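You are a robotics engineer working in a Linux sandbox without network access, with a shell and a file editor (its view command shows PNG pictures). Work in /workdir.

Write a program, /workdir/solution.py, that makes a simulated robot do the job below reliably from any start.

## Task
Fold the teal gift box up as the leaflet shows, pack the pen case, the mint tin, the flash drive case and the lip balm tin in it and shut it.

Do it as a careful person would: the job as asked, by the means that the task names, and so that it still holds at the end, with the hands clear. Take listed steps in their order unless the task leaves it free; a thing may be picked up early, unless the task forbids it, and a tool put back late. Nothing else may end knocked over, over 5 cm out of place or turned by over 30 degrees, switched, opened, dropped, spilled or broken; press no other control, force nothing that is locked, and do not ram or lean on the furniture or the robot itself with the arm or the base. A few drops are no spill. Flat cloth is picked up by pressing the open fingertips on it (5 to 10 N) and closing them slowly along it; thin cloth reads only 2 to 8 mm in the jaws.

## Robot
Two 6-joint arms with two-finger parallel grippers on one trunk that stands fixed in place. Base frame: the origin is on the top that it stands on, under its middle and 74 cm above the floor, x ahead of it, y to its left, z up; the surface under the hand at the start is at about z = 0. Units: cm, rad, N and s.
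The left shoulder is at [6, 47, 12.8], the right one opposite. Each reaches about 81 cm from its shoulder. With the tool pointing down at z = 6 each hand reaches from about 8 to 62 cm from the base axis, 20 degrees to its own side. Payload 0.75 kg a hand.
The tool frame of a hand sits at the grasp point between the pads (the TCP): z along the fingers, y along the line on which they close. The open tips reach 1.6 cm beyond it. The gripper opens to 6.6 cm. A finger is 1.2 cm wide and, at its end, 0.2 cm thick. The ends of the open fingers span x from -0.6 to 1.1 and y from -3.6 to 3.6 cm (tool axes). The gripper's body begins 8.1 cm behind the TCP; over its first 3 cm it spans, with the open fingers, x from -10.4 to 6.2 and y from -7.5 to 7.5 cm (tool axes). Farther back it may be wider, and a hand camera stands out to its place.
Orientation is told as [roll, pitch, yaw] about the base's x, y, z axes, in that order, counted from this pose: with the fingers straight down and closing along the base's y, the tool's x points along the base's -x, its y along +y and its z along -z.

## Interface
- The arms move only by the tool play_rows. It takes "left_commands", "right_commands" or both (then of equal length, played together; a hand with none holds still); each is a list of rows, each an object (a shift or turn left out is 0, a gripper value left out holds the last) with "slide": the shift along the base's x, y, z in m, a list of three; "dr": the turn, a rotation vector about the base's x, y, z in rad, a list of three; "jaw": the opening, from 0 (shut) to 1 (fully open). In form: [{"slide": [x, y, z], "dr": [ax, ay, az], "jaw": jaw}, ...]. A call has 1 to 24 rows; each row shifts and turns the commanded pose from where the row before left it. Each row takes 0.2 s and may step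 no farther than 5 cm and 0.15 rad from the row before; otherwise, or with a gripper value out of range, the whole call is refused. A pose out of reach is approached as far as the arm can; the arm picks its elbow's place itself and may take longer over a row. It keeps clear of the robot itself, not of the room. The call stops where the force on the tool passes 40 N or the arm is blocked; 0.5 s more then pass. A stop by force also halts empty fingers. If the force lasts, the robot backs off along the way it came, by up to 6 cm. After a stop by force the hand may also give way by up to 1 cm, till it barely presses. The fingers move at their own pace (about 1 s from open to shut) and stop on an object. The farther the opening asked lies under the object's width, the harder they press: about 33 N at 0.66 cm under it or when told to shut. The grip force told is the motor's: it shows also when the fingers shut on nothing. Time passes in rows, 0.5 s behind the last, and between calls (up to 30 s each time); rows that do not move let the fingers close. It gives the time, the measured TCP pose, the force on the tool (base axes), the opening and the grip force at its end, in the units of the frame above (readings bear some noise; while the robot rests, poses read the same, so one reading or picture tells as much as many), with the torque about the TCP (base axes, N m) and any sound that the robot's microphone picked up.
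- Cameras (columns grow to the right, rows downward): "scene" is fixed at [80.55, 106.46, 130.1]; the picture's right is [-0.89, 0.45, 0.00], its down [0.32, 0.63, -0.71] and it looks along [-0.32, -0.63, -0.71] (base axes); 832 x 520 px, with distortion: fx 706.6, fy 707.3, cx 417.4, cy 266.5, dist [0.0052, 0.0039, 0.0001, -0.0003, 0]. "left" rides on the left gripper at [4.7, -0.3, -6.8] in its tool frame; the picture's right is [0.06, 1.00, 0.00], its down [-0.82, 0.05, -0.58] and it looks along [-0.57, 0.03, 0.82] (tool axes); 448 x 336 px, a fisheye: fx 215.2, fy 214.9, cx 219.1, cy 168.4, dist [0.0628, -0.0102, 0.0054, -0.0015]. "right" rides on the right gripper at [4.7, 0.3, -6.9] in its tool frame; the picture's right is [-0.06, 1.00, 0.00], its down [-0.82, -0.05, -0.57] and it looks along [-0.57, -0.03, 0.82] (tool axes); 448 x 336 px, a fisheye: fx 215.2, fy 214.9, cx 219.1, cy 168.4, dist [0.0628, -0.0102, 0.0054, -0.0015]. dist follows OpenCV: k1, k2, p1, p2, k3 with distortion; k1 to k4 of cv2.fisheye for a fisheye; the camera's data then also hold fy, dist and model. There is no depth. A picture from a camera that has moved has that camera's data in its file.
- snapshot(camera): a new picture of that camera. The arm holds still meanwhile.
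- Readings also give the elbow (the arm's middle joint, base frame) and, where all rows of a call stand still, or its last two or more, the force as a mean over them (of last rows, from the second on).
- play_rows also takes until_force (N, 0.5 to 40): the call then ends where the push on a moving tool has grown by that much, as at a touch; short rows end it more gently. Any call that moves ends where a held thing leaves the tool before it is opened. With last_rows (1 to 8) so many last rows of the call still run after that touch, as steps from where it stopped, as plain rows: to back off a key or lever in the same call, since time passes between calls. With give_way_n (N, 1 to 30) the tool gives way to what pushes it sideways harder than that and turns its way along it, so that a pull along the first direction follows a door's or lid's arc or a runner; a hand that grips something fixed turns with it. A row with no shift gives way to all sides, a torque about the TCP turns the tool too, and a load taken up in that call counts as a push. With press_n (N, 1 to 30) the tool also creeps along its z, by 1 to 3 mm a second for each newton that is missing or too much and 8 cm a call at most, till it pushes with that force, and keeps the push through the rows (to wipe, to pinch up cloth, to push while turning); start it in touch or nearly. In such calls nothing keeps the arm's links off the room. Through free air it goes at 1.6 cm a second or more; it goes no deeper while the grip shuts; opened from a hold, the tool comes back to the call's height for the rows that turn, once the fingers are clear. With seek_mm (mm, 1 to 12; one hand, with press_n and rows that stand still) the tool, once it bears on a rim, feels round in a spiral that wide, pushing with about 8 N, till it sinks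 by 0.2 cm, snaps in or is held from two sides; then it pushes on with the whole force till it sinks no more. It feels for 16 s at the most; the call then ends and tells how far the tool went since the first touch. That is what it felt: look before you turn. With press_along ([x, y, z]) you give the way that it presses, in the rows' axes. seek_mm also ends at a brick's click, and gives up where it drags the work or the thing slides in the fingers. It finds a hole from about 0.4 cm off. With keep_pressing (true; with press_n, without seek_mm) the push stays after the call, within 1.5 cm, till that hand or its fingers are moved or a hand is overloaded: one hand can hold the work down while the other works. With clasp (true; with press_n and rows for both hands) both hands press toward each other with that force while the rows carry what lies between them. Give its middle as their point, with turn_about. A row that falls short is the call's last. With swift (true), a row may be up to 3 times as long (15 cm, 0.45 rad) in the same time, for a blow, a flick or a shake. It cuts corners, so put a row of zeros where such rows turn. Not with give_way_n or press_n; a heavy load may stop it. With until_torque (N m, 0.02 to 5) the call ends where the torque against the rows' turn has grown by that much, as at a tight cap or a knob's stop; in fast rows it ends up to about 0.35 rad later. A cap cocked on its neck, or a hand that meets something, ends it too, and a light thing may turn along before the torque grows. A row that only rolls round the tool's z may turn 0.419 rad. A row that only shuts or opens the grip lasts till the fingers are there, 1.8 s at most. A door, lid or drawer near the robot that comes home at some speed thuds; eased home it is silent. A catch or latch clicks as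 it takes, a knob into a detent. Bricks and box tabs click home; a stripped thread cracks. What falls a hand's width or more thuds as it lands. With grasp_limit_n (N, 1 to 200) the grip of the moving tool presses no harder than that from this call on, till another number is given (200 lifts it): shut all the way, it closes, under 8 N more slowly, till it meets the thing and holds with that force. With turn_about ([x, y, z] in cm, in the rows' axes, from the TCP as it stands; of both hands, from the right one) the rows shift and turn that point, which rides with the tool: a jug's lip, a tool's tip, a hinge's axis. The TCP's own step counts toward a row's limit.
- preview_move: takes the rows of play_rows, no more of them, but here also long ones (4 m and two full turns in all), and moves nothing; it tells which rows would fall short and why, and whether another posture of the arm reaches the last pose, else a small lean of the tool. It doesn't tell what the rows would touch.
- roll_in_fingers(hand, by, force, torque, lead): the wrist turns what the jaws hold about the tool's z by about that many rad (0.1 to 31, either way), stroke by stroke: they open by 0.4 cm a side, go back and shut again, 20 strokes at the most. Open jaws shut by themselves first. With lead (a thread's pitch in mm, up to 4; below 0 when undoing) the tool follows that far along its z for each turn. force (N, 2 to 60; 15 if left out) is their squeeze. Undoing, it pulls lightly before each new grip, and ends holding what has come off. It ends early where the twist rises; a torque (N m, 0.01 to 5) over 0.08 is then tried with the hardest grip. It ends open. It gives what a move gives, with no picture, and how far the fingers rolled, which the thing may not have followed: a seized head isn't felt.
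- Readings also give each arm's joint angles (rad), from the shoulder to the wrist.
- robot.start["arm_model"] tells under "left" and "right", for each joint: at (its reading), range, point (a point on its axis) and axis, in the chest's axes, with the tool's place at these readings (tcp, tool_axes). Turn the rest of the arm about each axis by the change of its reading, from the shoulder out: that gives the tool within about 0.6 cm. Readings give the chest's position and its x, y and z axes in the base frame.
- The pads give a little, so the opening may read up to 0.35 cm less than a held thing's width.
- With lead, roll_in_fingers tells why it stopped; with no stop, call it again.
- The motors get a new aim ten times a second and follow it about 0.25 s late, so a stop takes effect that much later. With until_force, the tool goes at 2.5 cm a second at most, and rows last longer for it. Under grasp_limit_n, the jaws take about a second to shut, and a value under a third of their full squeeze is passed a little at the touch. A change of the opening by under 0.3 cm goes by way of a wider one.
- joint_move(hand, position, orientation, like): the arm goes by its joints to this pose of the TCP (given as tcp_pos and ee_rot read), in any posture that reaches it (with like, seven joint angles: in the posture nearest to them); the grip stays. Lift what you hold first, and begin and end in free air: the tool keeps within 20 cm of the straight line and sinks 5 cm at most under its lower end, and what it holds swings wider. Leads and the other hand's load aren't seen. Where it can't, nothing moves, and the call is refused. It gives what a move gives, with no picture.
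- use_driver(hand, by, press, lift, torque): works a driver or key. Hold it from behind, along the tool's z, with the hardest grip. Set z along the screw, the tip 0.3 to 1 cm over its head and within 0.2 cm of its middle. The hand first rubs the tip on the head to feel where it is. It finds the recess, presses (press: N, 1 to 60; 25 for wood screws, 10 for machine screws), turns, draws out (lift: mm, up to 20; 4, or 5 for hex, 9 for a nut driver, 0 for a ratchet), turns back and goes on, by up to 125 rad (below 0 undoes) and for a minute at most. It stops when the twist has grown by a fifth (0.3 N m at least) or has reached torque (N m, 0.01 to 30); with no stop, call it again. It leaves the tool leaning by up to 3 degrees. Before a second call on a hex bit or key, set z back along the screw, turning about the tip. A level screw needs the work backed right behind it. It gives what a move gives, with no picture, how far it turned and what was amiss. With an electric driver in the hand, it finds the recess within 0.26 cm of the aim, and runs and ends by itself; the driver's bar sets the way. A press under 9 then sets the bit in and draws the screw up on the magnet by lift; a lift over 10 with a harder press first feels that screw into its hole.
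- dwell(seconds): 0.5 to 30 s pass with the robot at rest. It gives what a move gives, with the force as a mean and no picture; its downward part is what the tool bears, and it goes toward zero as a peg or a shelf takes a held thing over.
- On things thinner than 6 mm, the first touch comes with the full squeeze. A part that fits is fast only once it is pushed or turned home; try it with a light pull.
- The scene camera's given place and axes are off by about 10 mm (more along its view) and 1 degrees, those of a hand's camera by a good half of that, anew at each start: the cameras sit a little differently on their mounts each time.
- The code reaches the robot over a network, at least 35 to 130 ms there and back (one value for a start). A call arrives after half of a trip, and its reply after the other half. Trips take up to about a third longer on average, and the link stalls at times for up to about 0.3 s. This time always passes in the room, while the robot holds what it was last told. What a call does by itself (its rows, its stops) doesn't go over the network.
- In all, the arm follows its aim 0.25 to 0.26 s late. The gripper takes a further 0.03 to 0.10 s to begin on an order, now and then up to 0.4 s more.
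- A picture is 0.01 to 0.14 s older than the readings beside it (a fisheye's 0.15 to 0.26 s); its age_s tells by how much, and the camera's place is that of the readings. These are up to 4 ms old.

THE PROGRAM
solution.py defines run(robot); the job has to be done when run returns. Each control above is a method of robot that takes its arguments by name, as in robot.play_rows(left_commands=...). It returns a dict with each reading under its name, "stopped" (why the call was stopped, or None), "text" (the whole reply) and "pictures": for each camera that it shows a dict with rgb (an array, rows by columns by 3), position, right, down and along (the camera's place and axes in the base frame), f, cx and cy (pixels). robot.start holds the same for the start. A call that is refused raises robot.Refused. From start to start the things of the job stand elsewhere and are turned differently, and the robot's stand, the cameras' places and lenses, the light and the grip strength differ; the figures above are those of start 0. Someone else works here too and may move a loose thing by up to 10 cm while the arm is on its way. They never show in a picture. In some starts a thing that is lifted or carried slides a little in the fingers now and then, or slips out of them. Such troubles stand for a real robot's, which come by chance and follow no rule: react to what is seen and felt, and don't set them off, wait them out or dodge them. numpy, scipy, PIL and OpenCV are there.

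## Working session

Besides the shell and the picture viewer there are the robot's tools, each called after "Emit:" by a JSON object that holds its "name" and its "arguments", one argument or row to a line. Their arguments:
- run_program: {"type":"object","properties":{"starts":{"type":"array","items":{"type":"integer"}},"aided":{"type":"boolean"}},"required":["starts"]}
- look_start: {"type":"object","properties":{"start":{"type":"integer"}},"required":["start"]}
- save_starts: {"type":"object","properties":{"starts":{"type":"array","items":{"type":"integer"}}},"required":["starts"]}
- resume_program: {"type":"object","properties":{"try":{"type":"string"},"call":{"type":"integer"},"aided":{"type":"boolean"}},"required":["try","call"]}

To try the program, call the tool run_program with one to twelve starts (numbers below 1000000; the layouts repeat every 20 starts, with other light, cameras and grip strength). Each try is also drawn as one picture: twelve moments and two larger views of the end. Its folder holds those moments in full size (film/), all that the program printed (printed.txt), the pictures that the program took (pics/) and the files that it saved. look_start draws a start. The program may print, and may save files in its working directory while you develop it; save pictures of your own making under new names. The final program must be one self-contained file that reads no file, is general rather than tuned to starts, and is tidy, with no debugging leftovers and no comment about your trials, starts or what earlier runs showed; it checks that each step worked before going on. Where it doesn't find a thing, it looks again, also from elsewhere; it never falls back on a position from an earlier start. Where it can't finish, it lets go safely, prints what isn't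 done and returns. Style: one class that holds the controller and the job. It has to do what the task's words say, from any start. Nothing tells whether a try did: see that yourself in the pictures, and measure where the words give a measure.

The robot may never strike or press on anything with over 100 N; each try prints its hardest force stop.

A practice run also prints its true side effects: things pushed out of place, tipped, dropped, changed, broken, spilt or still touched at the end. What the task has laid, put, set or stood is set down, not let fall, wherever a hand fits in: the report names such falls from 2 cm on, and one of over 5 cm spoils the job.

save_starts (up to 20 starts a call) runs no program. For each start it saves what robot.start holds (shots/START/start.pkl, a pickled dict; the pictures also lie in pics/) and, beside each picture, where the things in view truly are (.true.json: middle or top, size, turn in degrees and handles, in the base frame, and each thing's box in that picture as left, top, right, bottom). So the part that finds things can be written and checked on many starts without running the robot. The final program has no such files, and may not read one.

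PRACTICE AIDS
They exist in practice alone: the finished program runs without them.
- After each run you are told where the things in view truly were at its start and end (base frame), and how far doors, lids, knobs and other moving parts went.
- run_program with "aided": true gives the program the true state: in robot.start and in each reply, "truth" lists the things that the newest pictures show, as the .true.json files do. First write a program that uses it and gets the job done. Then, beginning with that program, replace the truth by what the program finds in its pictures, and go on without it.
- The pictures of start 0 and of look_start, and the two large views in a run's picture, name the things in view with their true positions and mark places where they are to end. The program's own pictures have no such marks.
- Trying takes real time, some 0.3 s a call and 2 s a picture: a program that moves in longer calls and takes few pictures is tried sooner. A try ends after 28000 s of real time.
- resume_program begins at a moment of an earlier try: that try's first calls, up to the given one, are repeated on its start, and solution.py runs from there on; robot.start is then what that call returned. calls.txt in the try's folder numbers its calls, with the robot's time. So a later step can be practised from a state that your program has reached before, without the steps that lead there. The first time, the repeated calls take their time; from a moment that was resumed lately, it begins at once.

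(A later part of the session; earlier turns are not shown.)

Emit:
{"name": "run_program", "arguments": {
  "starts": [11],
  "aided": true
}}

```text
start 11: the program ran to its end; ended at 4 s after 7 calls; force stops 0; side effects: none; picture: runs/002_start11/film.png
truly, at the start (base frame, cm): teal gift box middle [30.0, -17.0, 0.2], turned 90.0 degrees; pen case middle [24.5, 14.1, 1.4], turned 96.0 degrees; teal gift box inside top [29.8, -17.0, 0.3], turned 90.0 degrees; mint tin middle [32.4, 10.5, 1.3], turned 96.0 degrees; flash drive case middle [31.5, 19.1, 1.4], turned 96.0 degrees; lip balm tin middle [39.6, 15.6, 1.4], turned 96.0 degrees; gift tray middle [32.5, 14.9, 0.6], turned 96.0 degrees; teal gift box front wall middle [39.5, -17.0, 0.2], turned to -0.0 degrees (shut 90.0, open 0.0); teal gift box wall top middle [42.2, -17.0, 0.2], turned to -0.0 degrees (shut 90.0, open 0.0); teal gift box right side middle [30.0, -5.0, 0.2], turned to 0.0 degrees (shut 90.0, open 0.0); teal gift box back wall middle [20.4, -17.0, 0.2], turned to -0.0 degrees (shut 90.0, open 0.0); teal gift box right front ear middle [39.7, -5.0, 0.2], turned to -0.0 degrees (shut 90.0, open 0.0); teal gift box inner wall middle [44.8, -17.0, 0.2], turned to 0.0 degrees (shut 90.0, open 0.0); teal gift box left side middle [30.0, -29.0, 0.2], turned to 0.0 degrees (shut 90.0, open 0.0); teal gift box right back ear middle [20.5, -5.0, 0.2], turned to 0.0 degrees (shut 90.0, open 0.0); teal gift box left front ear middle [39.7, -29.0, 0.2], turned to -0.0 degrees (shut 90.0, open 0.0)
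truly, at the end (base frame, cm): teal gift box middle [30.0, -17.0, 0.2], turned 90.0 degrees; pen case middle [24.5, 14.1, 1.4], turned 96.0 degrees; teal gift box inside top [29.8, -17.0, 0.3], turned 90.0 degrees; mint tin middle [32.4, 10.5, 1.3], turned 96.0 degrees; flash drive case middle [31.5, 19.1, 1.4], turned 96.0 degrees; lip balm tin middle [39.6, 15.6, 1.4], turned 96.0 degrees; teal gift box front wall middle [39.5, -17.0, 0.2], turned to -0.0 degrees (shut 90.0, open 0.0); teal gift box right side middle [30.0, -5.0, 0.2], turned to 0.0 degrees (shut 90.0, open 0.0); teal gift box wall top middle [42.2, -17.0, 0.2], turned to -0.0 degrees (shut 90.0, open 0.0); teal gift box right front ear middle [39.7, -5.0, 0.2], turned to -0.0 degrees (shut 90.0, open 0.0); teal gift box inner wall middle [44.8, -17.0, 0.2], turned to 0.0 degrees (shut 90.0, open 0.0); teal gift box back wall middle [20.4, -17.0, 0.2], turned to -0.0 degrees (shut 90.0, open 0.0); teal gift box right back ear middle [20.5, -5.0, 0.2], turned to 0.0 degrees (shut 90.0, open 0.0); teal gift box left side middle [30.0, -29.0, 0.2], turned to 0.0 degrees (shut 90.0, open 0.0); teal gift box left front ear middle [39.7, -29.0, 0.2], turned to -0.0 degrees (shut 90.0, open 0.0); gift tray middle [32.5, 14.9, 0.6], turned 96.0 degrees
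truly, parts that move: teal gift box front wall turns from 90 (shut) to 0 (open) degrees: -0 at the start, -0 to -0 on the way, -0 at the end; teal gift box wall top turns from 90 (shut) to 0 (open) degrees: -0 at the start, -0 to -0 on the way, -0 at the end; teal gift box right side turns from 90 (shut) to 0 (open) degrees: 0 at the start, 0 to 0 on the way, 0 at the end; teal gift box back wall turns from 90 (shut) to 0 (open) degrees: -0 at the start, -0 to -0 on the way, -0 at the end; teal gift box right front ear turns from 90 (shut) to 0 (open) degrees: -0 at the start, -0 to -0 on the way, -0 at the end; teal gift box inner wall turns from 90 (shut) to 0 (open) degrees: 0 at the start, 0 to 0 on the way, 0 at the end; teal gift box left side turns from 90 (shut) to 0 (open) degrees: 0 at the start, 0 to 0 on the way, 0 at the end; teal gift box right back ear turns from 90 (shut) to 0 (open) degrees: 0 at the start, 0 to 0 on the way, 0 at the end
'left_contact_force', 'left_wrist_torque', 'left_opening', 'left_finger_force', 'left_joint angles', 'left_elbow', 'right_tcp_pos', 'right_ee_rot', 'right_contact_force', 'right_wrist_torque', 'right_opening', 'right_finger_force', 'right_joint angles', 'right_elbow', "right joints allow a turn about the tool's z of", 'chest position', 'chest axes', 'truth', 'pictures'] []
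clock: 2.6
left_tcp_pos: [32.95, 13.05, 20.8]
left_ee_rot: [0.01, 0.007, -0.002]
left_contact_force: [-1.7, 3.2, -2.1]
left_wrist_torque: [-0.16, -0.1, -0.02]
left_opening: 6.58
left_finger_force: 0.0
left_joint angles: [0.901, 0.265, 0.0, 1.286, 0.0, 1.604, 0.897]
left_elbow: [14.25, 36.28, 40.24]
right_tcp_pos: [33.02, -13.87, 10.6]
right_ee_rot: [0.011, 0.478, -0.004]
right_contact_force: [-0.1, 0.4, 1.8]
right_wrist_torque: [0.05, -0.14, -0.06]
right_opening: 6.6
right_finger_force: 0.0
right_joint angles: [0.738, 0.513, 0.0, 1.316, 0.325, 1.667, 0.716]
right_elbow: [20.89, -33.86, 35.85]
right joints allow a turn about the tool's z of: [2.269, -3.665]
chest position: [-0.01, 0.0, 12.81]
chest axes: [[1.0, 0.0, 0.0], [0.0, 1.0, 0.0], [0.0, 0.0, 1.0]]
cmd [ 33. -14.  10.] real 1.6890783309936523 ['stopped', 'text', 'clock', 'left_tcp_pos', 'left_ee_rot', 'left_contact_force', 'left_mean force', 'left_wrist_torque', 'left_opening', 'left_finger_force', 'left_joint angles', 'left_elbow', 'right_tcp_pos', 'right_ee_rot', 'right_contact_force', 'right_mean force', 'right_wrist_torque', 'right_opening', 'right_finger_force', 'right_joint angles', 'right_elbow', "right joints allow a turn about the tool's z of", 'chest position', 'chest axes', 'truth', 'pictures'] []
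clock: 4.3
left_tcp_pos: [32.97, 13.02, 20.8]
left_ee_rot: [0.01, 0.007, -0.002]
left_contact_force: [-2.0, 2.3, -1.8]
left_mean force: [-2.21, 2.68, -2.02]
left_wrist_torque: [-0.15, -0.09, 0.0]
left_opening: 6.58
left_finger_force: 0.2
left_joint angles: [0.901, 0.265, 0.0, 1.285, 0.0, 1.604, 0.899]
left_elbow: [14.25, 36.28, 40.24]
right_tcp_pos: [32.96, -13.89, 10.48]
right_ee_rot: [0.01, 0.489, -0.004]
right_contact_force: [-1.0, 0.0, 1.4]
right_mean force: [-0.8, -0.1, 1.26]
right_wrist_torque: [0.02, -0.12, -0.05]
right_opening: 0.0
right_finger_force: 18.9
right_joint angles: [0.735, 0.518, 0.0, 1.316, 0.332, 1.67, 0.712]
right_elbow: [21.22, -33.46, 35.71]
right joints allow a turn about the tool's z of: [2.269, -3.665]
chest position: [-0.01, 0.0, 12.81]
chest axes: [[1.0, 0.0, 0.0], [0.0, 1.0, 0.0], [0.0, 0.0, 1.0]]
```

```bash
cd /workdir; ls -R runs | head -60; cat runs/002_start11/calls.txt; head -c 9000 runs/002_start11/printed.txt
```

```text
runs:
002_start11

runs/002_start11:
calls.txt
film
film.png
pics
printed.txt
solution.py

runs/002_start11/film:
00_0s.png
01_0s.png
02_0s.png
03_4s.png
04_4s.png
05_4s.png
06_4s.png
07_4s.png
08_4s.png
09_4s.png
10_4s.png
11_4s.png

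runs/002_start11/pics:
000_left.json
000_left.png
000_right.json
000_right.png
000_scene.json
000_scene.png
002_right.json
002_right.png
004_right.json
004_right.png
006_right.json
006_right.png
007_scene.json
007_scene.png
1 1.0 s play_rows
2 1.1 s snapshot
3 2.6 s play_rows
4 2.7 s snapshot
5 4.3 s play_rows
6 4.4 s snapshot
7 4.4 s snapshot
/workdir/runs/002_start11 ['.link', 'solution.py', 'printed.txt', 'pics']
dict_keys(['stopped', 'text', 'clock', 'left_tcp_pos', 'left_ee_rot', 'left_contact_force', 'left_wrist_torque', 'left_opening', 'left_finger_force', 'left_joint angles', 'left_elbow', 'right_tcp_pos', 'right_ee_rot', 'right_contact_force', 'right_wrist_torque', 'right_opening', 'right_finger_force', 'right_joint angles', 'right_elbow', 'chest position', 'chest axes', 'truth', 'pictures', 'arm_model'])
[{"name": "teal gift box", "centre": [30.0, -17.0, 0.2], "size": [19.3, 14.3, 0.3], "yaw": 90.0, "tilt": 0, "foot_top_z": [0.0, 0.3]}, {"name": "pen case", "centre": [24.5, 14.1, 1.4], "size": [13.0, 3.2, 2.0], "yaw": 96.0, "tilt": 0, "foot_top_z": [0.4, 2.4]}, {"name": "teal gift box inside", "top": [29.8, -17.0, 0.3], "size": [16.6, 10.6], "yaw": 90.0}, {"name": "mint tin", "centre": [32.4, 10.5, 1.3], "size": [5.6, 3.8, 1.8], "yaw": 96.0, "tilt": 0, "foot_top_z": [0.4, 2.2]}, {"name": "flash drive case", "centre": [31.5, 19.1, 1.4], "size": [5.4, 4.0, 1.9], "yaw": 96.0, "tilt": 0, "foot_top_z": [0.4, 2.3]}, {"name": "lip balm tin", "centre": [39.6, 15.6, 1.4], "size": [5.0, 5.0, 1.9], "yaw": 96.0, "tilt": 0, "foot_top_z": [0.4, 2.3]}, {"name": "gift tray", "centre": [32.5, 14.9, 0.6], "size": [18.0, 24.0, 1.2], "yaw": 96.0, "tilt": 0, "foot_top_z": [0.0, 1.2]}, {"name": "teal gift box front wall", "centre": [39.5, -17.0, 0.2], "moves": "turns", "axis": [0.0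, -1.0, 0.0], "pivot": [37.1, -17.0, 0.2], "now": -0.0, "shut_open": [90.0, 0.0]}, {"name": "teal gift box wall top", "centre": [42.2, -17.0, 0.2], "moves": "turns", "axis": [0.0, -1.0, 0.0], "pivot": [41.8, -17.0, 0.2], "now": -0.0, "shut_open": [90.0, 0.0]}, {"name": "teal gift box right side", "centre": [30.0, -5.0, 0.2], "moves": "turns", "axis": [1.0, 0.0, 0.0], "pivot": [30.0, -7.4, 0.2], "now": 0.0, "shut_open": [90.0, 0.0]}, {"name": "teal gift box back wall", "centre": [20.4, -17.0, 0.2], "moves": "turns", "axis": [0.0, 1.0, 0.0], "pivot": [22.8, -17.0, 0.2], "now": -0.0, "shut_open": [90.0, 0.0]}, {"name": "teal gift box right front ear", "centre": [39.7, -5.0, 0.2], "handles": [[42.0, -5.4, 0.2]], "moves": "turns", "axis": [0.0, -1.0, 0.0], "pivot": [36.8, -4.9, 0.2], "now": -0.0, "shut_open": [90.0, 0.0]}, {"name": "teal gift box inner wall", "centre": [44.8, -17.0, 0.2], "handles": [[46.3, -17.0, 0.2]], "moves": "turns", "axis": [0.0, -1.0, 0.0], "pivot": [42.5, -17.0, 0.2], "now": 0.0, "shut_open": [90.0, 0.0]}, {"name": "teal gift box left side", "centre": [30.0, -29.0, 0.2], "moves": "turns", "axis": [-1.0, 0.0, 0.0], "pivot": [30.0, -26.7, 0.2], "now": 0.0, "shut_open": [90.0, 0.0]}, {"name": "teal gift box right back ear", "centre": [20.5, -5.0, 0.2], "handles": [[18.5, -5.4, 0.2]], "moves": "turns", "axis": [0.0, 1.0, 0.0], "pivot": [23.1, -4.9, 0.2], "now": 0.0, "shut_open": [90.0, 0.0]}, {"name": "teal gift box left front ear", "centre": [39.7, -29.0, 0.2], "handles": [[42.0, -28.1, 0.2]], "moves": "turns", "axis": [0.0, -1.0, 0.0], "pivot": [36.8, -29.1, 0.2], "now": -0.0, "shut_open": [90.0, 0.0]}]
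cmd [ 36. -14.  20.] real 1.2995924949645996 ['stopped', 'text', 'clock', 'left_tcp_pos', 'left_ee_rot', 'left_contact_force', 'left_wrist_torque', 'left_opening', 'left_finger_force', 'left_joint angles', 'left_elbow', 'right_tcp_pos', 'right_ee_rot', 'right_contact_force', 'right_wrist_torque', 'right_opening', 'right_finger_force', 'right_joint angles', 'right_elbow', "right joints allow a turn about the tool's z of", 'chest position', 'chest axes', 'truth', 'pictures'] []
clock: 1.0
left_tcp_pos: [32.94, 13.06, 20.77]
left_ee_rot: [0.01, 0.009, -0.002]
left_contact_force: [-3.4, 4.0, -2.8]
left_wrist_torque: [-0.17, -0.09, 0.0]
left_opening: 6.58
left_finger_force: 0.0
left_joint angles: [0.901, 0.265, 0.0, 1.286, 0.0, 1.602, 0.897]
left_elbow: [14.25, 36.28, 40.24]
right_tcp_pos: [35.73, -14.12, 20.19]
right_ee_rot: [0.003, -0.001, 0.0]
right_contact_force: [-5.1, -5.0, -3.3]
right_wrist_torque: [0.12, -0.12, -0.03]
right_opening: 6.6
right_finger_force: 0.0
right_joint angles: [0.836, 0.29, 0.0, 1.271, 0.002, 1.578, 0.834]
right_elbow: [15.62, -36.28, 39.85]
right joints allow a turn about the tool's z of: [2.094, -3.84]
chest position: [-0.01, 0.0, 12.81]
chest axes: [[1.0, 0.0, 0.0], [0.0, 1.0, 0.0], [0.0, 0.0, 1.0]]
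1.522289752960205 taken dict_keys(['stopped', 'text', 'taken', 'truth', 'pictures'])
[{"name": "teal gift box", "centre": [30.0, -17.0, 0.2], "size": [19.3, 14.3, 0.3], "yaw": 90.0, "tilt": 0, "foot_top_z": [0.0, 0.3]}, {"name": "pen case", "centre": [24.5, 14.1, 1.4], "size": [13.0, 3.2, 2.0], "yaw": 96.0, "tilt": 0, "foot_top_z": [0.4, 2.4]}, {"name": "teal gift box inside", "top": [29.8, -17.0, 0.3], "size": [16.6, 10.6], "yaw": 90.0}, {"name": "mint tin", "centre": [32.4, 10.5, 1.3], "size": [5.6, 3.8, 1.8], "yaw": 96.0, "tilt": 0, "foot_top_z": [0.4, 2.2]}, {"name": "flash drive case", "centre": [31.5, 19.1, 1.4], "size": [5.4, 4.0, 1.9], "yaw": 96.0, "tilt": 0, "foot_top_z": [0.4, 2.3]}, {"name": "lip balm tin", "centre": [39.6, 15.6, 1.4], "size": [5.0, 5.0, 1.9], "yaw": 96.0, "tilt": 0, "foot_top_z": [0.4, 2.3]}, {"name": "teal gift box front wall", "centre": [39.5, -17.0, 0.2], "moves": "turns", "axis": [0.0, -1.0, 0.0], "pivot": [37.1, -17.0, 0.2], "now": -0.0, "shut_open": [90.0, 0.0]}, {"name": "gift tray", "centre": [32.5, 14.9, 0.6], "size": [18.0, 24.0, 1.2], "yaw": 96.0, "tilt": 0, "foot_top_z": [0.0, 1.2]}, {"name": "teal gift box wall top", "centre": [42.2, -17.0, 0.2], "moves": "turns", "axis": [0.0, -1.0, 0.0], "pivot": [41.8, -17.0, 0.2], "now": -0.0, "shut_open": [90.0, 0.0]}, {"name": "teal gift box inner wall", "centre": [44.8, -17.0, 0.2], "handles": [[46.3, -17.0, 0.2]], "moves": "turns", "axis": [0.0, -1.0, 0.0], "pivot": [42.5, -17.0, 0.2], "now": 0.0, "shut_open": [90.0, 0.0]}, {"name": "teal gift box right front ear", "centre": [39.7, -5.0, 0.2], "handles": [[42.0, -5.4, 0.2]], "moves": "turns", "axis": [0.0, -1.0, 0.0], "pivot": [36.8, -4.9, 0.2], "now": -0.0, "shut_open": [90.0, 0.0]}, {"name": "teal gift box right side", "centre": [30.0,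 -5.0, 0.2], "moves": "turns", "axis": [1.0, 0.0, 0.0], "pivot": [30.0, -7.4, 0.2], "now": 0.0, "shut_open": [90.0, 0.0]}, {"name": "teal gift box left front ear", "centre": [39.7, -29.0, 0.2], "handles": [[42.0, -28.1, 0.2]], "moves": "turns", "axis": [0.0, -1.0, 0.0], "pivot": [36.8, -29.1, 0.2], "now": -0.0, "shut_open": [90.0, 0.0]}, {"name": "teal gift box back wall", "centre": [20.4, -17.0, 0.2], "moves": "turns", "axis": [0.0, 1.0, 0.0], "pivot": [22.8, -17.0, 0.2], "now": -0.0, "shut_open": [90.0, 0.0]}, {"name": "teal gift box left side", "centre": [30.0, -29.0, 0.2], "moves": "turns", "axis": [-1.0, 0.0, 0.0], "pivot": [30.0, -26.7, 0.2], "now": 0.0, "shut_open": [90.0, 0.0]}, {"name": "teal gift box right back ear", "centre": [20.5, -5.0, 0.2], "handles": [[18.5, -5.4, 0.2]], "moves": "turns", "axis": [0.0, 1.0, 0.0], "pivot": [23.1, -4.9, 0.2], "now": 0.0, "shut_open": [90.0, 0.0]}]
cmd [ 33. -14.  10.] real 2.235478401184082 ['stopped', 'text', 'clock', 'left_tcp_pos', 'left_ee_rot', 'left_contact_force', 'left_wrist_torque', 'left_opening', 'left_finger_force', 'left_joint angles', 'left_elbow', 'right_tcp_pos', 'right_ee_rot', 'right_contact_force', 'right_wrist_torque', 'right_opening', 'right_finger_force', 'right_joint angles', 'right_elbow', "right joints allow a turn about the tool's z of", 'chest position', 'chest axes', 'truth', 'pictures'] []
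clock: 2.6
left_tcp_pos: [32.95, 13.05, 20.8]
left_ee_rot: [0.01, 0.007, -0.002]
left_contact_force: [-1.7, 3.2, -2.1]
left_wrist_torque: [-0.16, -0.1, -0.02]
left_opening: 6.58
left_finger_force: 0.0
left_joint angles: [0.901, 0.265, 0.0, 1.286, 0.0, 1.604, 0.897]
left_elbow: [14.25, 36.28, 40.24]
right_tcp_pos: [33.02, -13.87, 10.6]
right_ee_rot: [0.011, 0.478, -0.004]
right_contact_force: [-0.1, 0.4, 1.8]
right_wrist_torque: [0.05, -0.14, -0.06]
right_opening: 6.6
right_finger_force: 0.0
right_joint angles: [0.738, 0.513, 0.0, 1.316, 0.325, 1.667, 0.716]
right_elbow: [20.89, -33.86, 35.85]
right joints allow a turn about the tool's z of: [2.269, -3.665]
chest position: [-0.01, 0.0, 12.81]
chest axes: [[1.0, 0.0, 0.0], [0.0, 1.0, 0.0], [0.0, 0.0, 1.0]]
cmd [ 33. -14.  10.] real 1.6890783309936523 ['stopped', 'text', 'clock', 'left_tcp_pos', 'left_ee_rot', 'left_contact_force', 'left_mean force', 'left_wrist_torque', 'left_opening', 'left_finger_force', 'left_joint angles', 'left_elbow', 'right_tcp_pos', 'right_ee_rot', 'right_contact_force', 'right_mean force', 'right_wrist_torque', 'right_opening', 'right_finger_force', 'right_joint angles', 'right_elbow', "right joints allow a turn about the tool's z of", 'chest position', 'chest axes', 'truth', 'pictures'] []
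clock: 4.3
left_tcp_pos: [32.97, 13.02, 20.8]
left_ee_rot: [0.01, 0.007, -0.002]
left_contact_force: [-2.0, 2.3, -1.8]
left_mean force: [-2.21, 2.68, -2.02]
left_wrist_torque: [-0
```

```bash
cd /workdir; cat > mont.py <<'E'
import sys, cv2, numpy as np
# usage: mont.py out cols scale files...
out,cols,sc=sys.argv[1],int(sys.argv[2]),float(sys.argv[3])
ims=[]
for f in sys.argv[4:]:
    im=cv2.imread(f); im=cv2.resize(im,None,fx=sc,fy=sc,interpolation=cv2.INTER_CUBIC if sc>1 else cv2.INTER_AREA)
    cv2.putText(im,f.split('/')[-1][:-4],(4,16),0,.55,(0,255,255),1,cv2.LINE_AA); ims.append(im)
H=max(i.shape[0] for i in ims); W=max(i.shape[1] for i in ims)
rows=(len(ims)+cols-1)//cols
M=np.zeros((rows*H,cols*W,3),np.uint8)
for k,i in enumerate(ims): M[k//cols*H:k//cols*H+i.shape[0],k%cols*W:k%cols*W+i.shape[1]]=i
cv2.imwrite(out,M)
E
python3 mont.py v/a.png 2 1.8 runs/002_start11/pics/00[246]_right.png runs/002_start11/pics/000_left.png; python3 -c "
import cv2
print(cv2.imread('/workdir/runs/002_start11/film.png').shape,cv2.imread('/workdir/runs/002_start11/film/11_4s.png').shape)"
```

```text
(1000, 1280, 3) (400, 640, 3)
```

View /workdir/v/a.png

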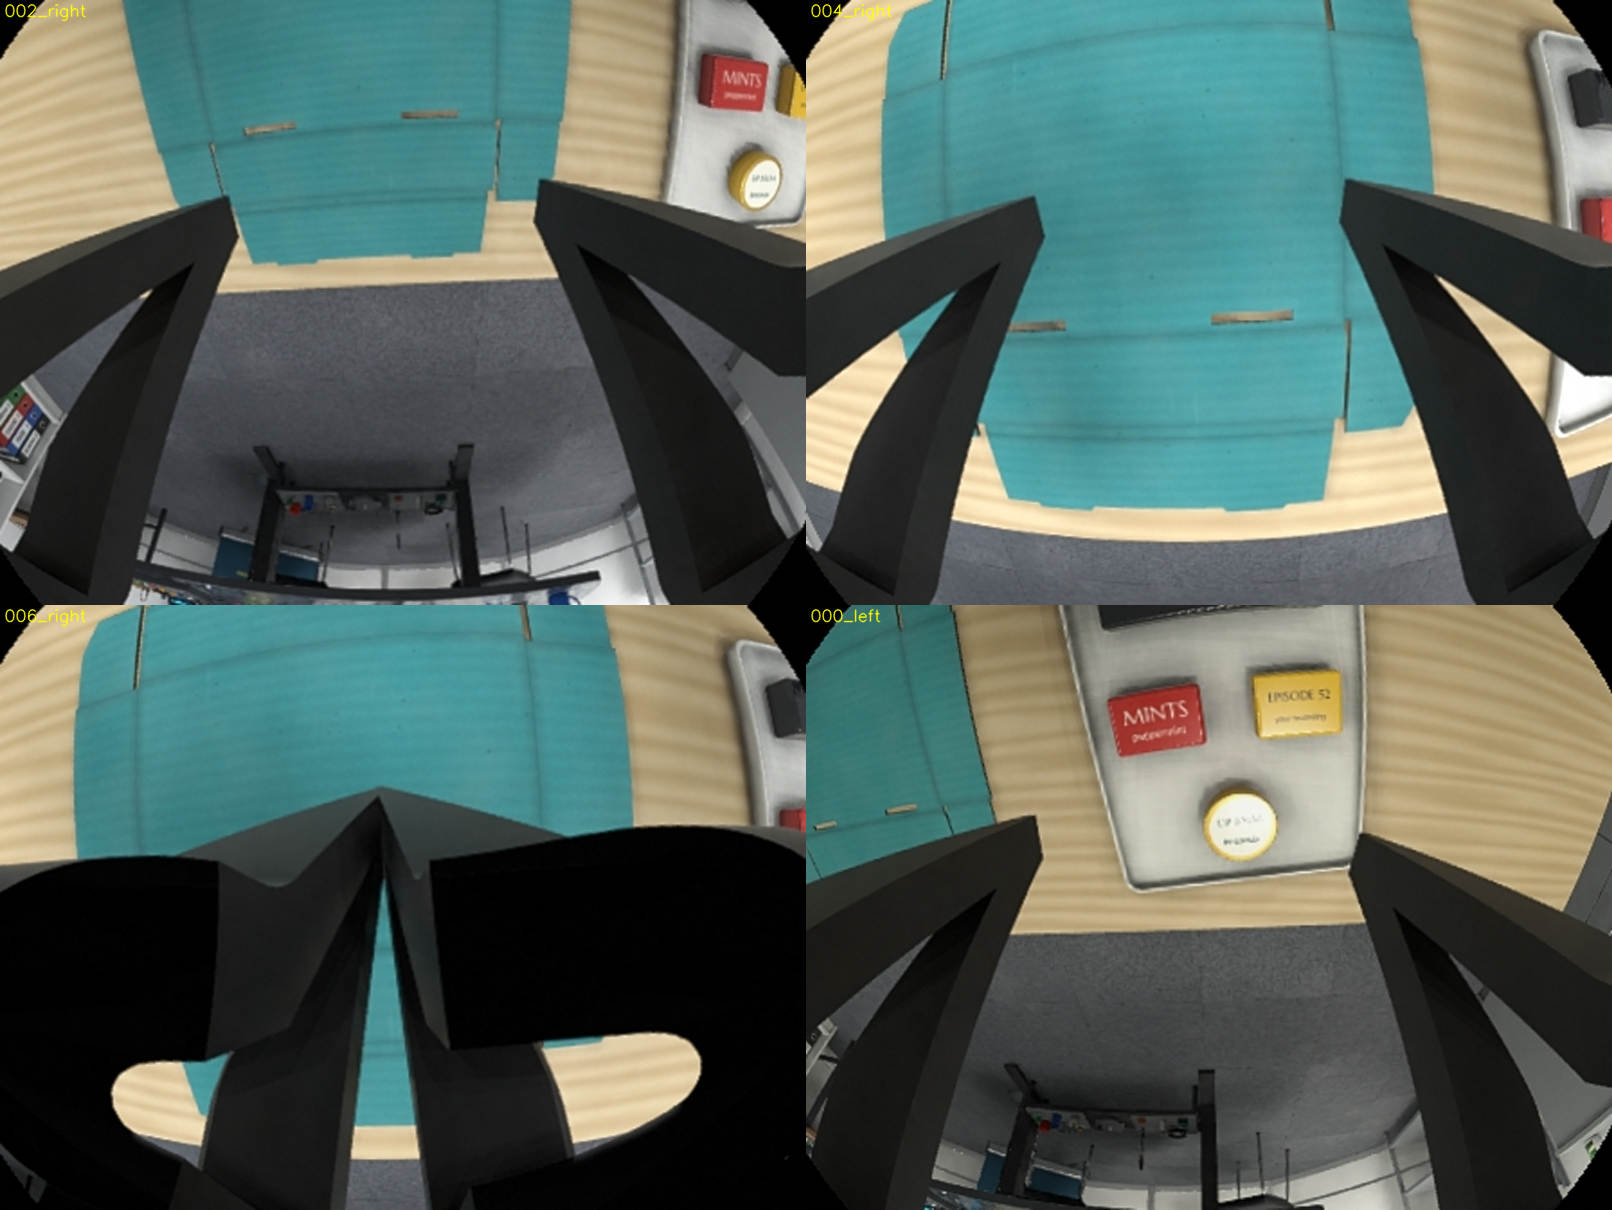

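View /workdir/runs/002_start11/film.png

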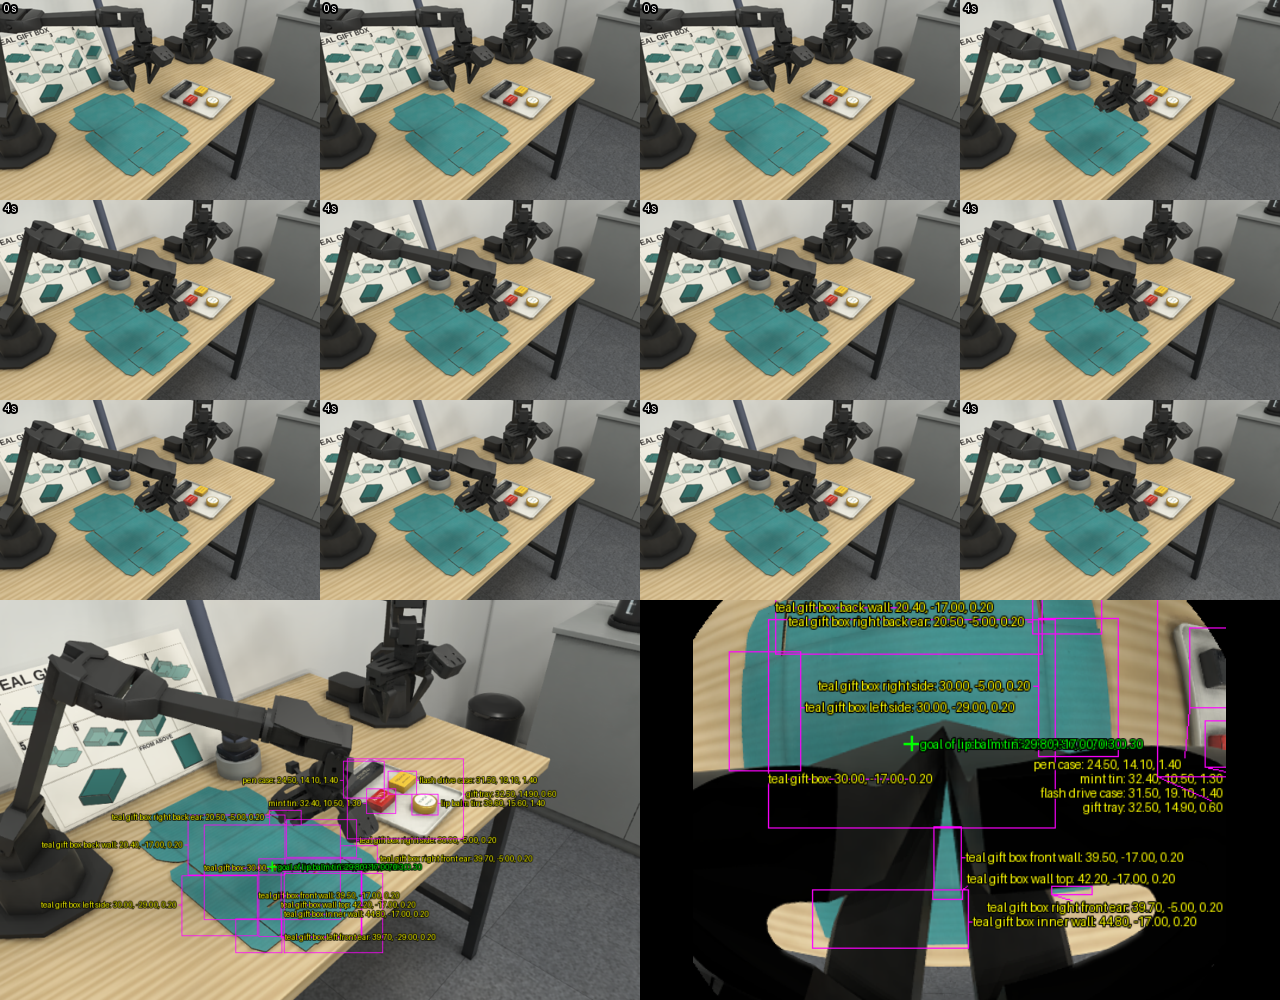

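```bash
cd /workdir; cat > dev.py <<'E'
import numpy as np, time, json, pickle
from scipy.spatial.transform import Rotation as Rot
R0=np.diag([-1.,1,-1])
np.set_printoptions(precision=2,suppress=True,linewidth=200)
def rot(ax,deg):
    a={'x':[1,0,0],'y':[0,1,0],'z':[0,0,1]}[ax] if isinstance(ax,str) else ax
    a=np.array(a,float); return Rot.from_rotvec(a/np.linalg.norm(a)*np.radians(deg)).as_matrix()
def pose(r,h):
    return np.array(r[h+'_tcp_pos']), Rot.from_euler('xyz',r[h+'_ee_rot']).as_matrix()@R0
class D:
    def __init__(s,robot,state=None):
        s.robot=robot; s.r=robot.start; s.f=open('log.txt','w'); s.n=0; s.rec=[]
        s.cmd={h:pose(s.r,h) for h in('left','right')}
        s.truth=s.r.get('truth'); s.pics=[]
    def log(s,*a): print(*a,file=s.f,flush=True)
    def ang(s):
        o=[]
        for t in s.truth or []:
            n=t['name'].replace('teal gift box','').strip()
            if n=='': o.append(f"box{t['centre']} yaw{t['yaw']} tilt{t['tilt']}")
            elif 'now' in t and abs(t['now'])>0.4: o.append(f"{n}={t['now']}")
        return ' '.join(o)
    def got(s,r,tag,hs):
        s.n+=1; s.r=r; s.truth=r.get('truth',s.truth)
        for h in hs:
            p,R=pose(r,h)
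            s.log(f"{s.n} {tag} t={r['clock']} {h[0]} p={p} err={p-s.cmd[h][0]} rerr={np.degrees(Rot.from_matrix(R@s.cmd[h][1].T).as_rotvec()).round(1)} F={r.get(h+'_mean force',r[h+'_contact_force'])} o={r[h+'_opening']} g={r[h+'_finger_force']}", ('STOP '+str(r['stopped'])) if r['stopped'] else '')
        extra=[l for l in r['text'].split('\n') if not l.startswith(('left_','right_','clock','chest','left joints','right joints'))]
        if extra: s.log('    TXT',extra)
        if s.truth: s.log('      ',s.ang())
    def path(s,tag='',step=3.,rstep=.12,kw={},**paths):
        """paths: hand -> list of (p,R,jaw); equal lengths"""
        rows={h:[] for h in paths}
        for k in range(len(next(iter(paths.values())))):
            d={}
            for h,P in paths.items():
                p,R,j=P[k]; p0,Ra=s.cmd[h]
                p=p0 if p is None else np.array(p,float); R=Ra if R is None else R
                d[h]=(p-p0,Rot.from_matrix(R@Ra.T).as_rotvec(),j); s.cmd[h]=(p,R)
            n=int(max(max(np.linalg.norm(a)/step,np.linalg.norm(b)/rstep) for a,b,_ in d.values())-1e-6)+1
            for h,(a,b,j) in d.items():
                row={'slide':list(a/n/100),'dr':list(b/n)}
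                if j is not None: row['jaw']=j
                rows[h]+=[row]*n
        N=len(next(iter(rows.values())))
        for i in range(0,N,24):
            r=s.robot.play_rows(**{h+'_commands':v[i:i+24] for h,v in rows.items()},**kw)
            s.got(r,tag,list(paths))
            if r['stopped']:
                for h in paths: s.cmd[h]=pose(r,h)
                break
        return r
    def go(s,h,p=None,R=None,jaw=None,tag='',**k):
        return s.path(tag,**{h:[(p,R,jaw)]},**k)
    def snap(s,c):
        r=s.robot.snapshot(camera=c); s.n+=1; s.truth=r.get('truth',s.truth)
        s.log(s.n,'snap',c,s.ang())
        s.pics.append((s.n,c,r['pictures'][c],{k:v for k,v in s.r.items() if k not in('pictures','text')},s.truth))
        return r['pictures'][c]
    def save(s): pickle.dump((s.robot.start.get('arm_model'),s.pics),open('pics.pkl','wb'))
E
cat > solution.py <<'E'
import sys; sys.path.insert(0,'/workdir')
from dev import *
def run(robot):
    d=D(robot)
    d.go('right',[30,-17,8],R0,jaw=0)
    for i in range(3): d.go('right',tag='still')
    for z in (4,3,2.5,2,1.5,1,.5,0,-.5,-1): d.go('right',[30,-17,z],tag=f'z{z}')
    for i in range(2): d.go('right',tag='still')
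    for z in (0,1,2,3,4): d.go('right',[30,-17,z],tag=f'z{z}')
    for y in (.2,.4,.6,.8,1,1.5,1,.8,.6,.4,.2,0,-.5): d.go('right',[30,-17+y,4],tag=f'y{y}')
    for y in (.3,.6,1,1.5,1,.6,.3,0,-.5): d.go('right',[30+y,-17.5,4],tag=f'x{y}')
    r=d.go('right',[30,-17,-1],kw=dict(until_force=5),step=.3,tag='until')
    d.go('right',tag='still')
    d.go('right',d.cmd['right'][0]+[0,0,3],tag='up3')
    d.go('right',[30,-17,8],R0,jaw=1)
    for p,R in [([36,-14,12],rot('y',30)),([30,-25,8],rot('z',90)@rot('y',20)),([30,-5,8],rot('z',-90)@rot('y',20)),([20,-20,10],rot('y',30)),([12,-20,10],rot('y',10)),([30,-25,6],rot('x',40)@rot('y',20))]:
        d.go('right',p,R@R0); d.go('right'); d.snap('right')
    for j in (.75,.5,.25,.1,0):
        d.go('right',jaw=j); d.snap('right')
    d.save()
E
```

```text
(no output)
```

Emit:
{"name": "run_program", "arguments": {
  "starts": [11],
  "aided": true
}}

```text
start 11: the program ran to its end; ended at 70 s after 76 calls; force stops 2, the hardest at 47 N; side effects: none; picture: runs/003_start11/film.png
truly, at the start (base frame, cm): teal gift box middle [30.0, -17.0, 0.2], turned 90.0 degrees; pen case middle [24.5, 14.1, 1.4], turned 96.0 degrees; teal gift box inside top [29.8, -17.0, 0.3], turned 90.0 degrees; mint tin middle [32.4, 10.5, 1.3], turned 96.0 degrees; flash drive case middle [31.5, 19.1, 1.4], turned 96.0 degrees; lip balm tin middle [39.6, 15.6, 1.4], turned 96.0 degrees; gift tray middle [32.5, 14.9, 0.6], turned 96.0 degrees; teal gift box front wall middle [39.5, -17.0, 0.2], turned to -0.0 degrees (shut 90.0, open 0.0); teal gift box wall top middle [42.2, -17.0, 0.2], turned to -0.0 degrees (shut 90.0, open 0.0); teal gift box right side middle [30.0, -5.0, 0.2], turned to 0.0 degrees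 (shut 90.0, open 0.0); teal gift box back wall middle [20.4, -17.0, 0.2], turned to -0.0 degrees (shut 90.0, open 0.0); teal gift box right front ear middle [39.7, -5.0, 0.2], turned to -0.0 degrees (shut 90.0, open 0.0); teal gift box inner wall middle [44.8, -17.0, 0.2], turned to 0.0 degrees (shut 90.0, open 0.0); teal gift box left side middle [30.0, -29.0, 0.2], turned to 0.0 degrees (shut 90.0, open 0.0); teal gift box right back ear middle [20.5, -5.0, 0.2], turned to 0.0 degrees (shut 90.0, open 0.0); teal gift box left front ear middle [39.7, -29.0, 0.2], turned to -0.0 degrees (shut 90.0, open 0.0)
truly, at the end (base frame, cm): teal gift box middle [29.9, -17.0, 0.2], turned 90.0 degrees; pen case middle [24.5, 14.1, 1.4], turned 96.0 degrees; teal gift box inside top [29.8, -17.0, 0.3], turned 90.0 degrees; mint tin middle [32.4, 10.5, 1.3], turned 96.0 degrees; flash drive case middle [31.5, 19.1, 1.4], turned 96.0 degrees; lip balm tin middle [39.6, 15.6, 1.4], turned 96.0 degrees; teal gift box left side middle [29.9, -29.0, 0.2], turned to 0.1 degrees (shut 90.0, open 0.0); teal gift box left back ear middle [20.4, -28.9, 0.2], turned to 0.1 degrees (shut 90.0, open 0.0); teal gift box left front ear middle [39.6, -29.0, 0.2], turned to -0.0 degrees (shut 90.0, open 0.0); teal gift box back wall middle [20.4, -16.9, 0.2], turned to 0.0 degrees (shut 90.0, open 0.0); teal gift box front wall middle [39.5, -17.0, 0.2], turned to 0.1 degrees (shut 90.0, open 0.0); teal gift box wall top middle [42.1, -17.0, 0.2], turned to -0.0 degrees (shut 90.0, open 0.0); teal gift box inner wall middle [44.8, -17.0, 0.2], turned to -0.0 degrees (shut 90.0, open 0.0); teal gift box left lid wing middle [11.1, -27.9, 0.2], turned to 0.0 degrees (shut 90.0, open 0.0);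 teal gift box lid middle [11.4, -16.9, 0.2], turned to 0.0 degrees (shut 90.0, open 0.0); teal gift box right side middle [30.0, -4.9, 0.2], turned to 0.1 degrees (shut 90.0, open 0.0)
truly, parts that move: teal gift box front wall turns from 90 (shut) to 0 (open) degrees: -0 at the start, -0 to 0.1 on the way, 0.1 at the end; teal gift box wall top turns from 90 (shut) to 0 (open) degrees: -0 at the start, -0 to -0 on the way, -0 at the end; teal gift box right side turns from 90 (shut) to 0 (open) degrees: 0 at the start, 0 to 0.1 on the way, 0.1 at the end; teal gift box back wall turns from 90 (shut) to 0 (open) degrees: -0 at the start, -0 to 0.1 on the way, 0 at the end; teal gift box right front ear turns from 90 (shut) to 0 (open) degrees: -0 at the start, -0 to -0 on the way, -0 at the end; teal gift box inner wall turns from 90 (shut) to 0 (open) degrees: 0 at the start, 0 to 0 on the way, -0 at the end; teal gift box left side turns from 90 (shut) to 0 (open) degrees: 0 at the start, 0 to 0.1 on the way, 0.1 at the end; teal gift box right back ear turns from 90 (shut) to 0 (open) degrees: 0 at the start, 0 to 0.1 on the way, 0.1 at the end
```

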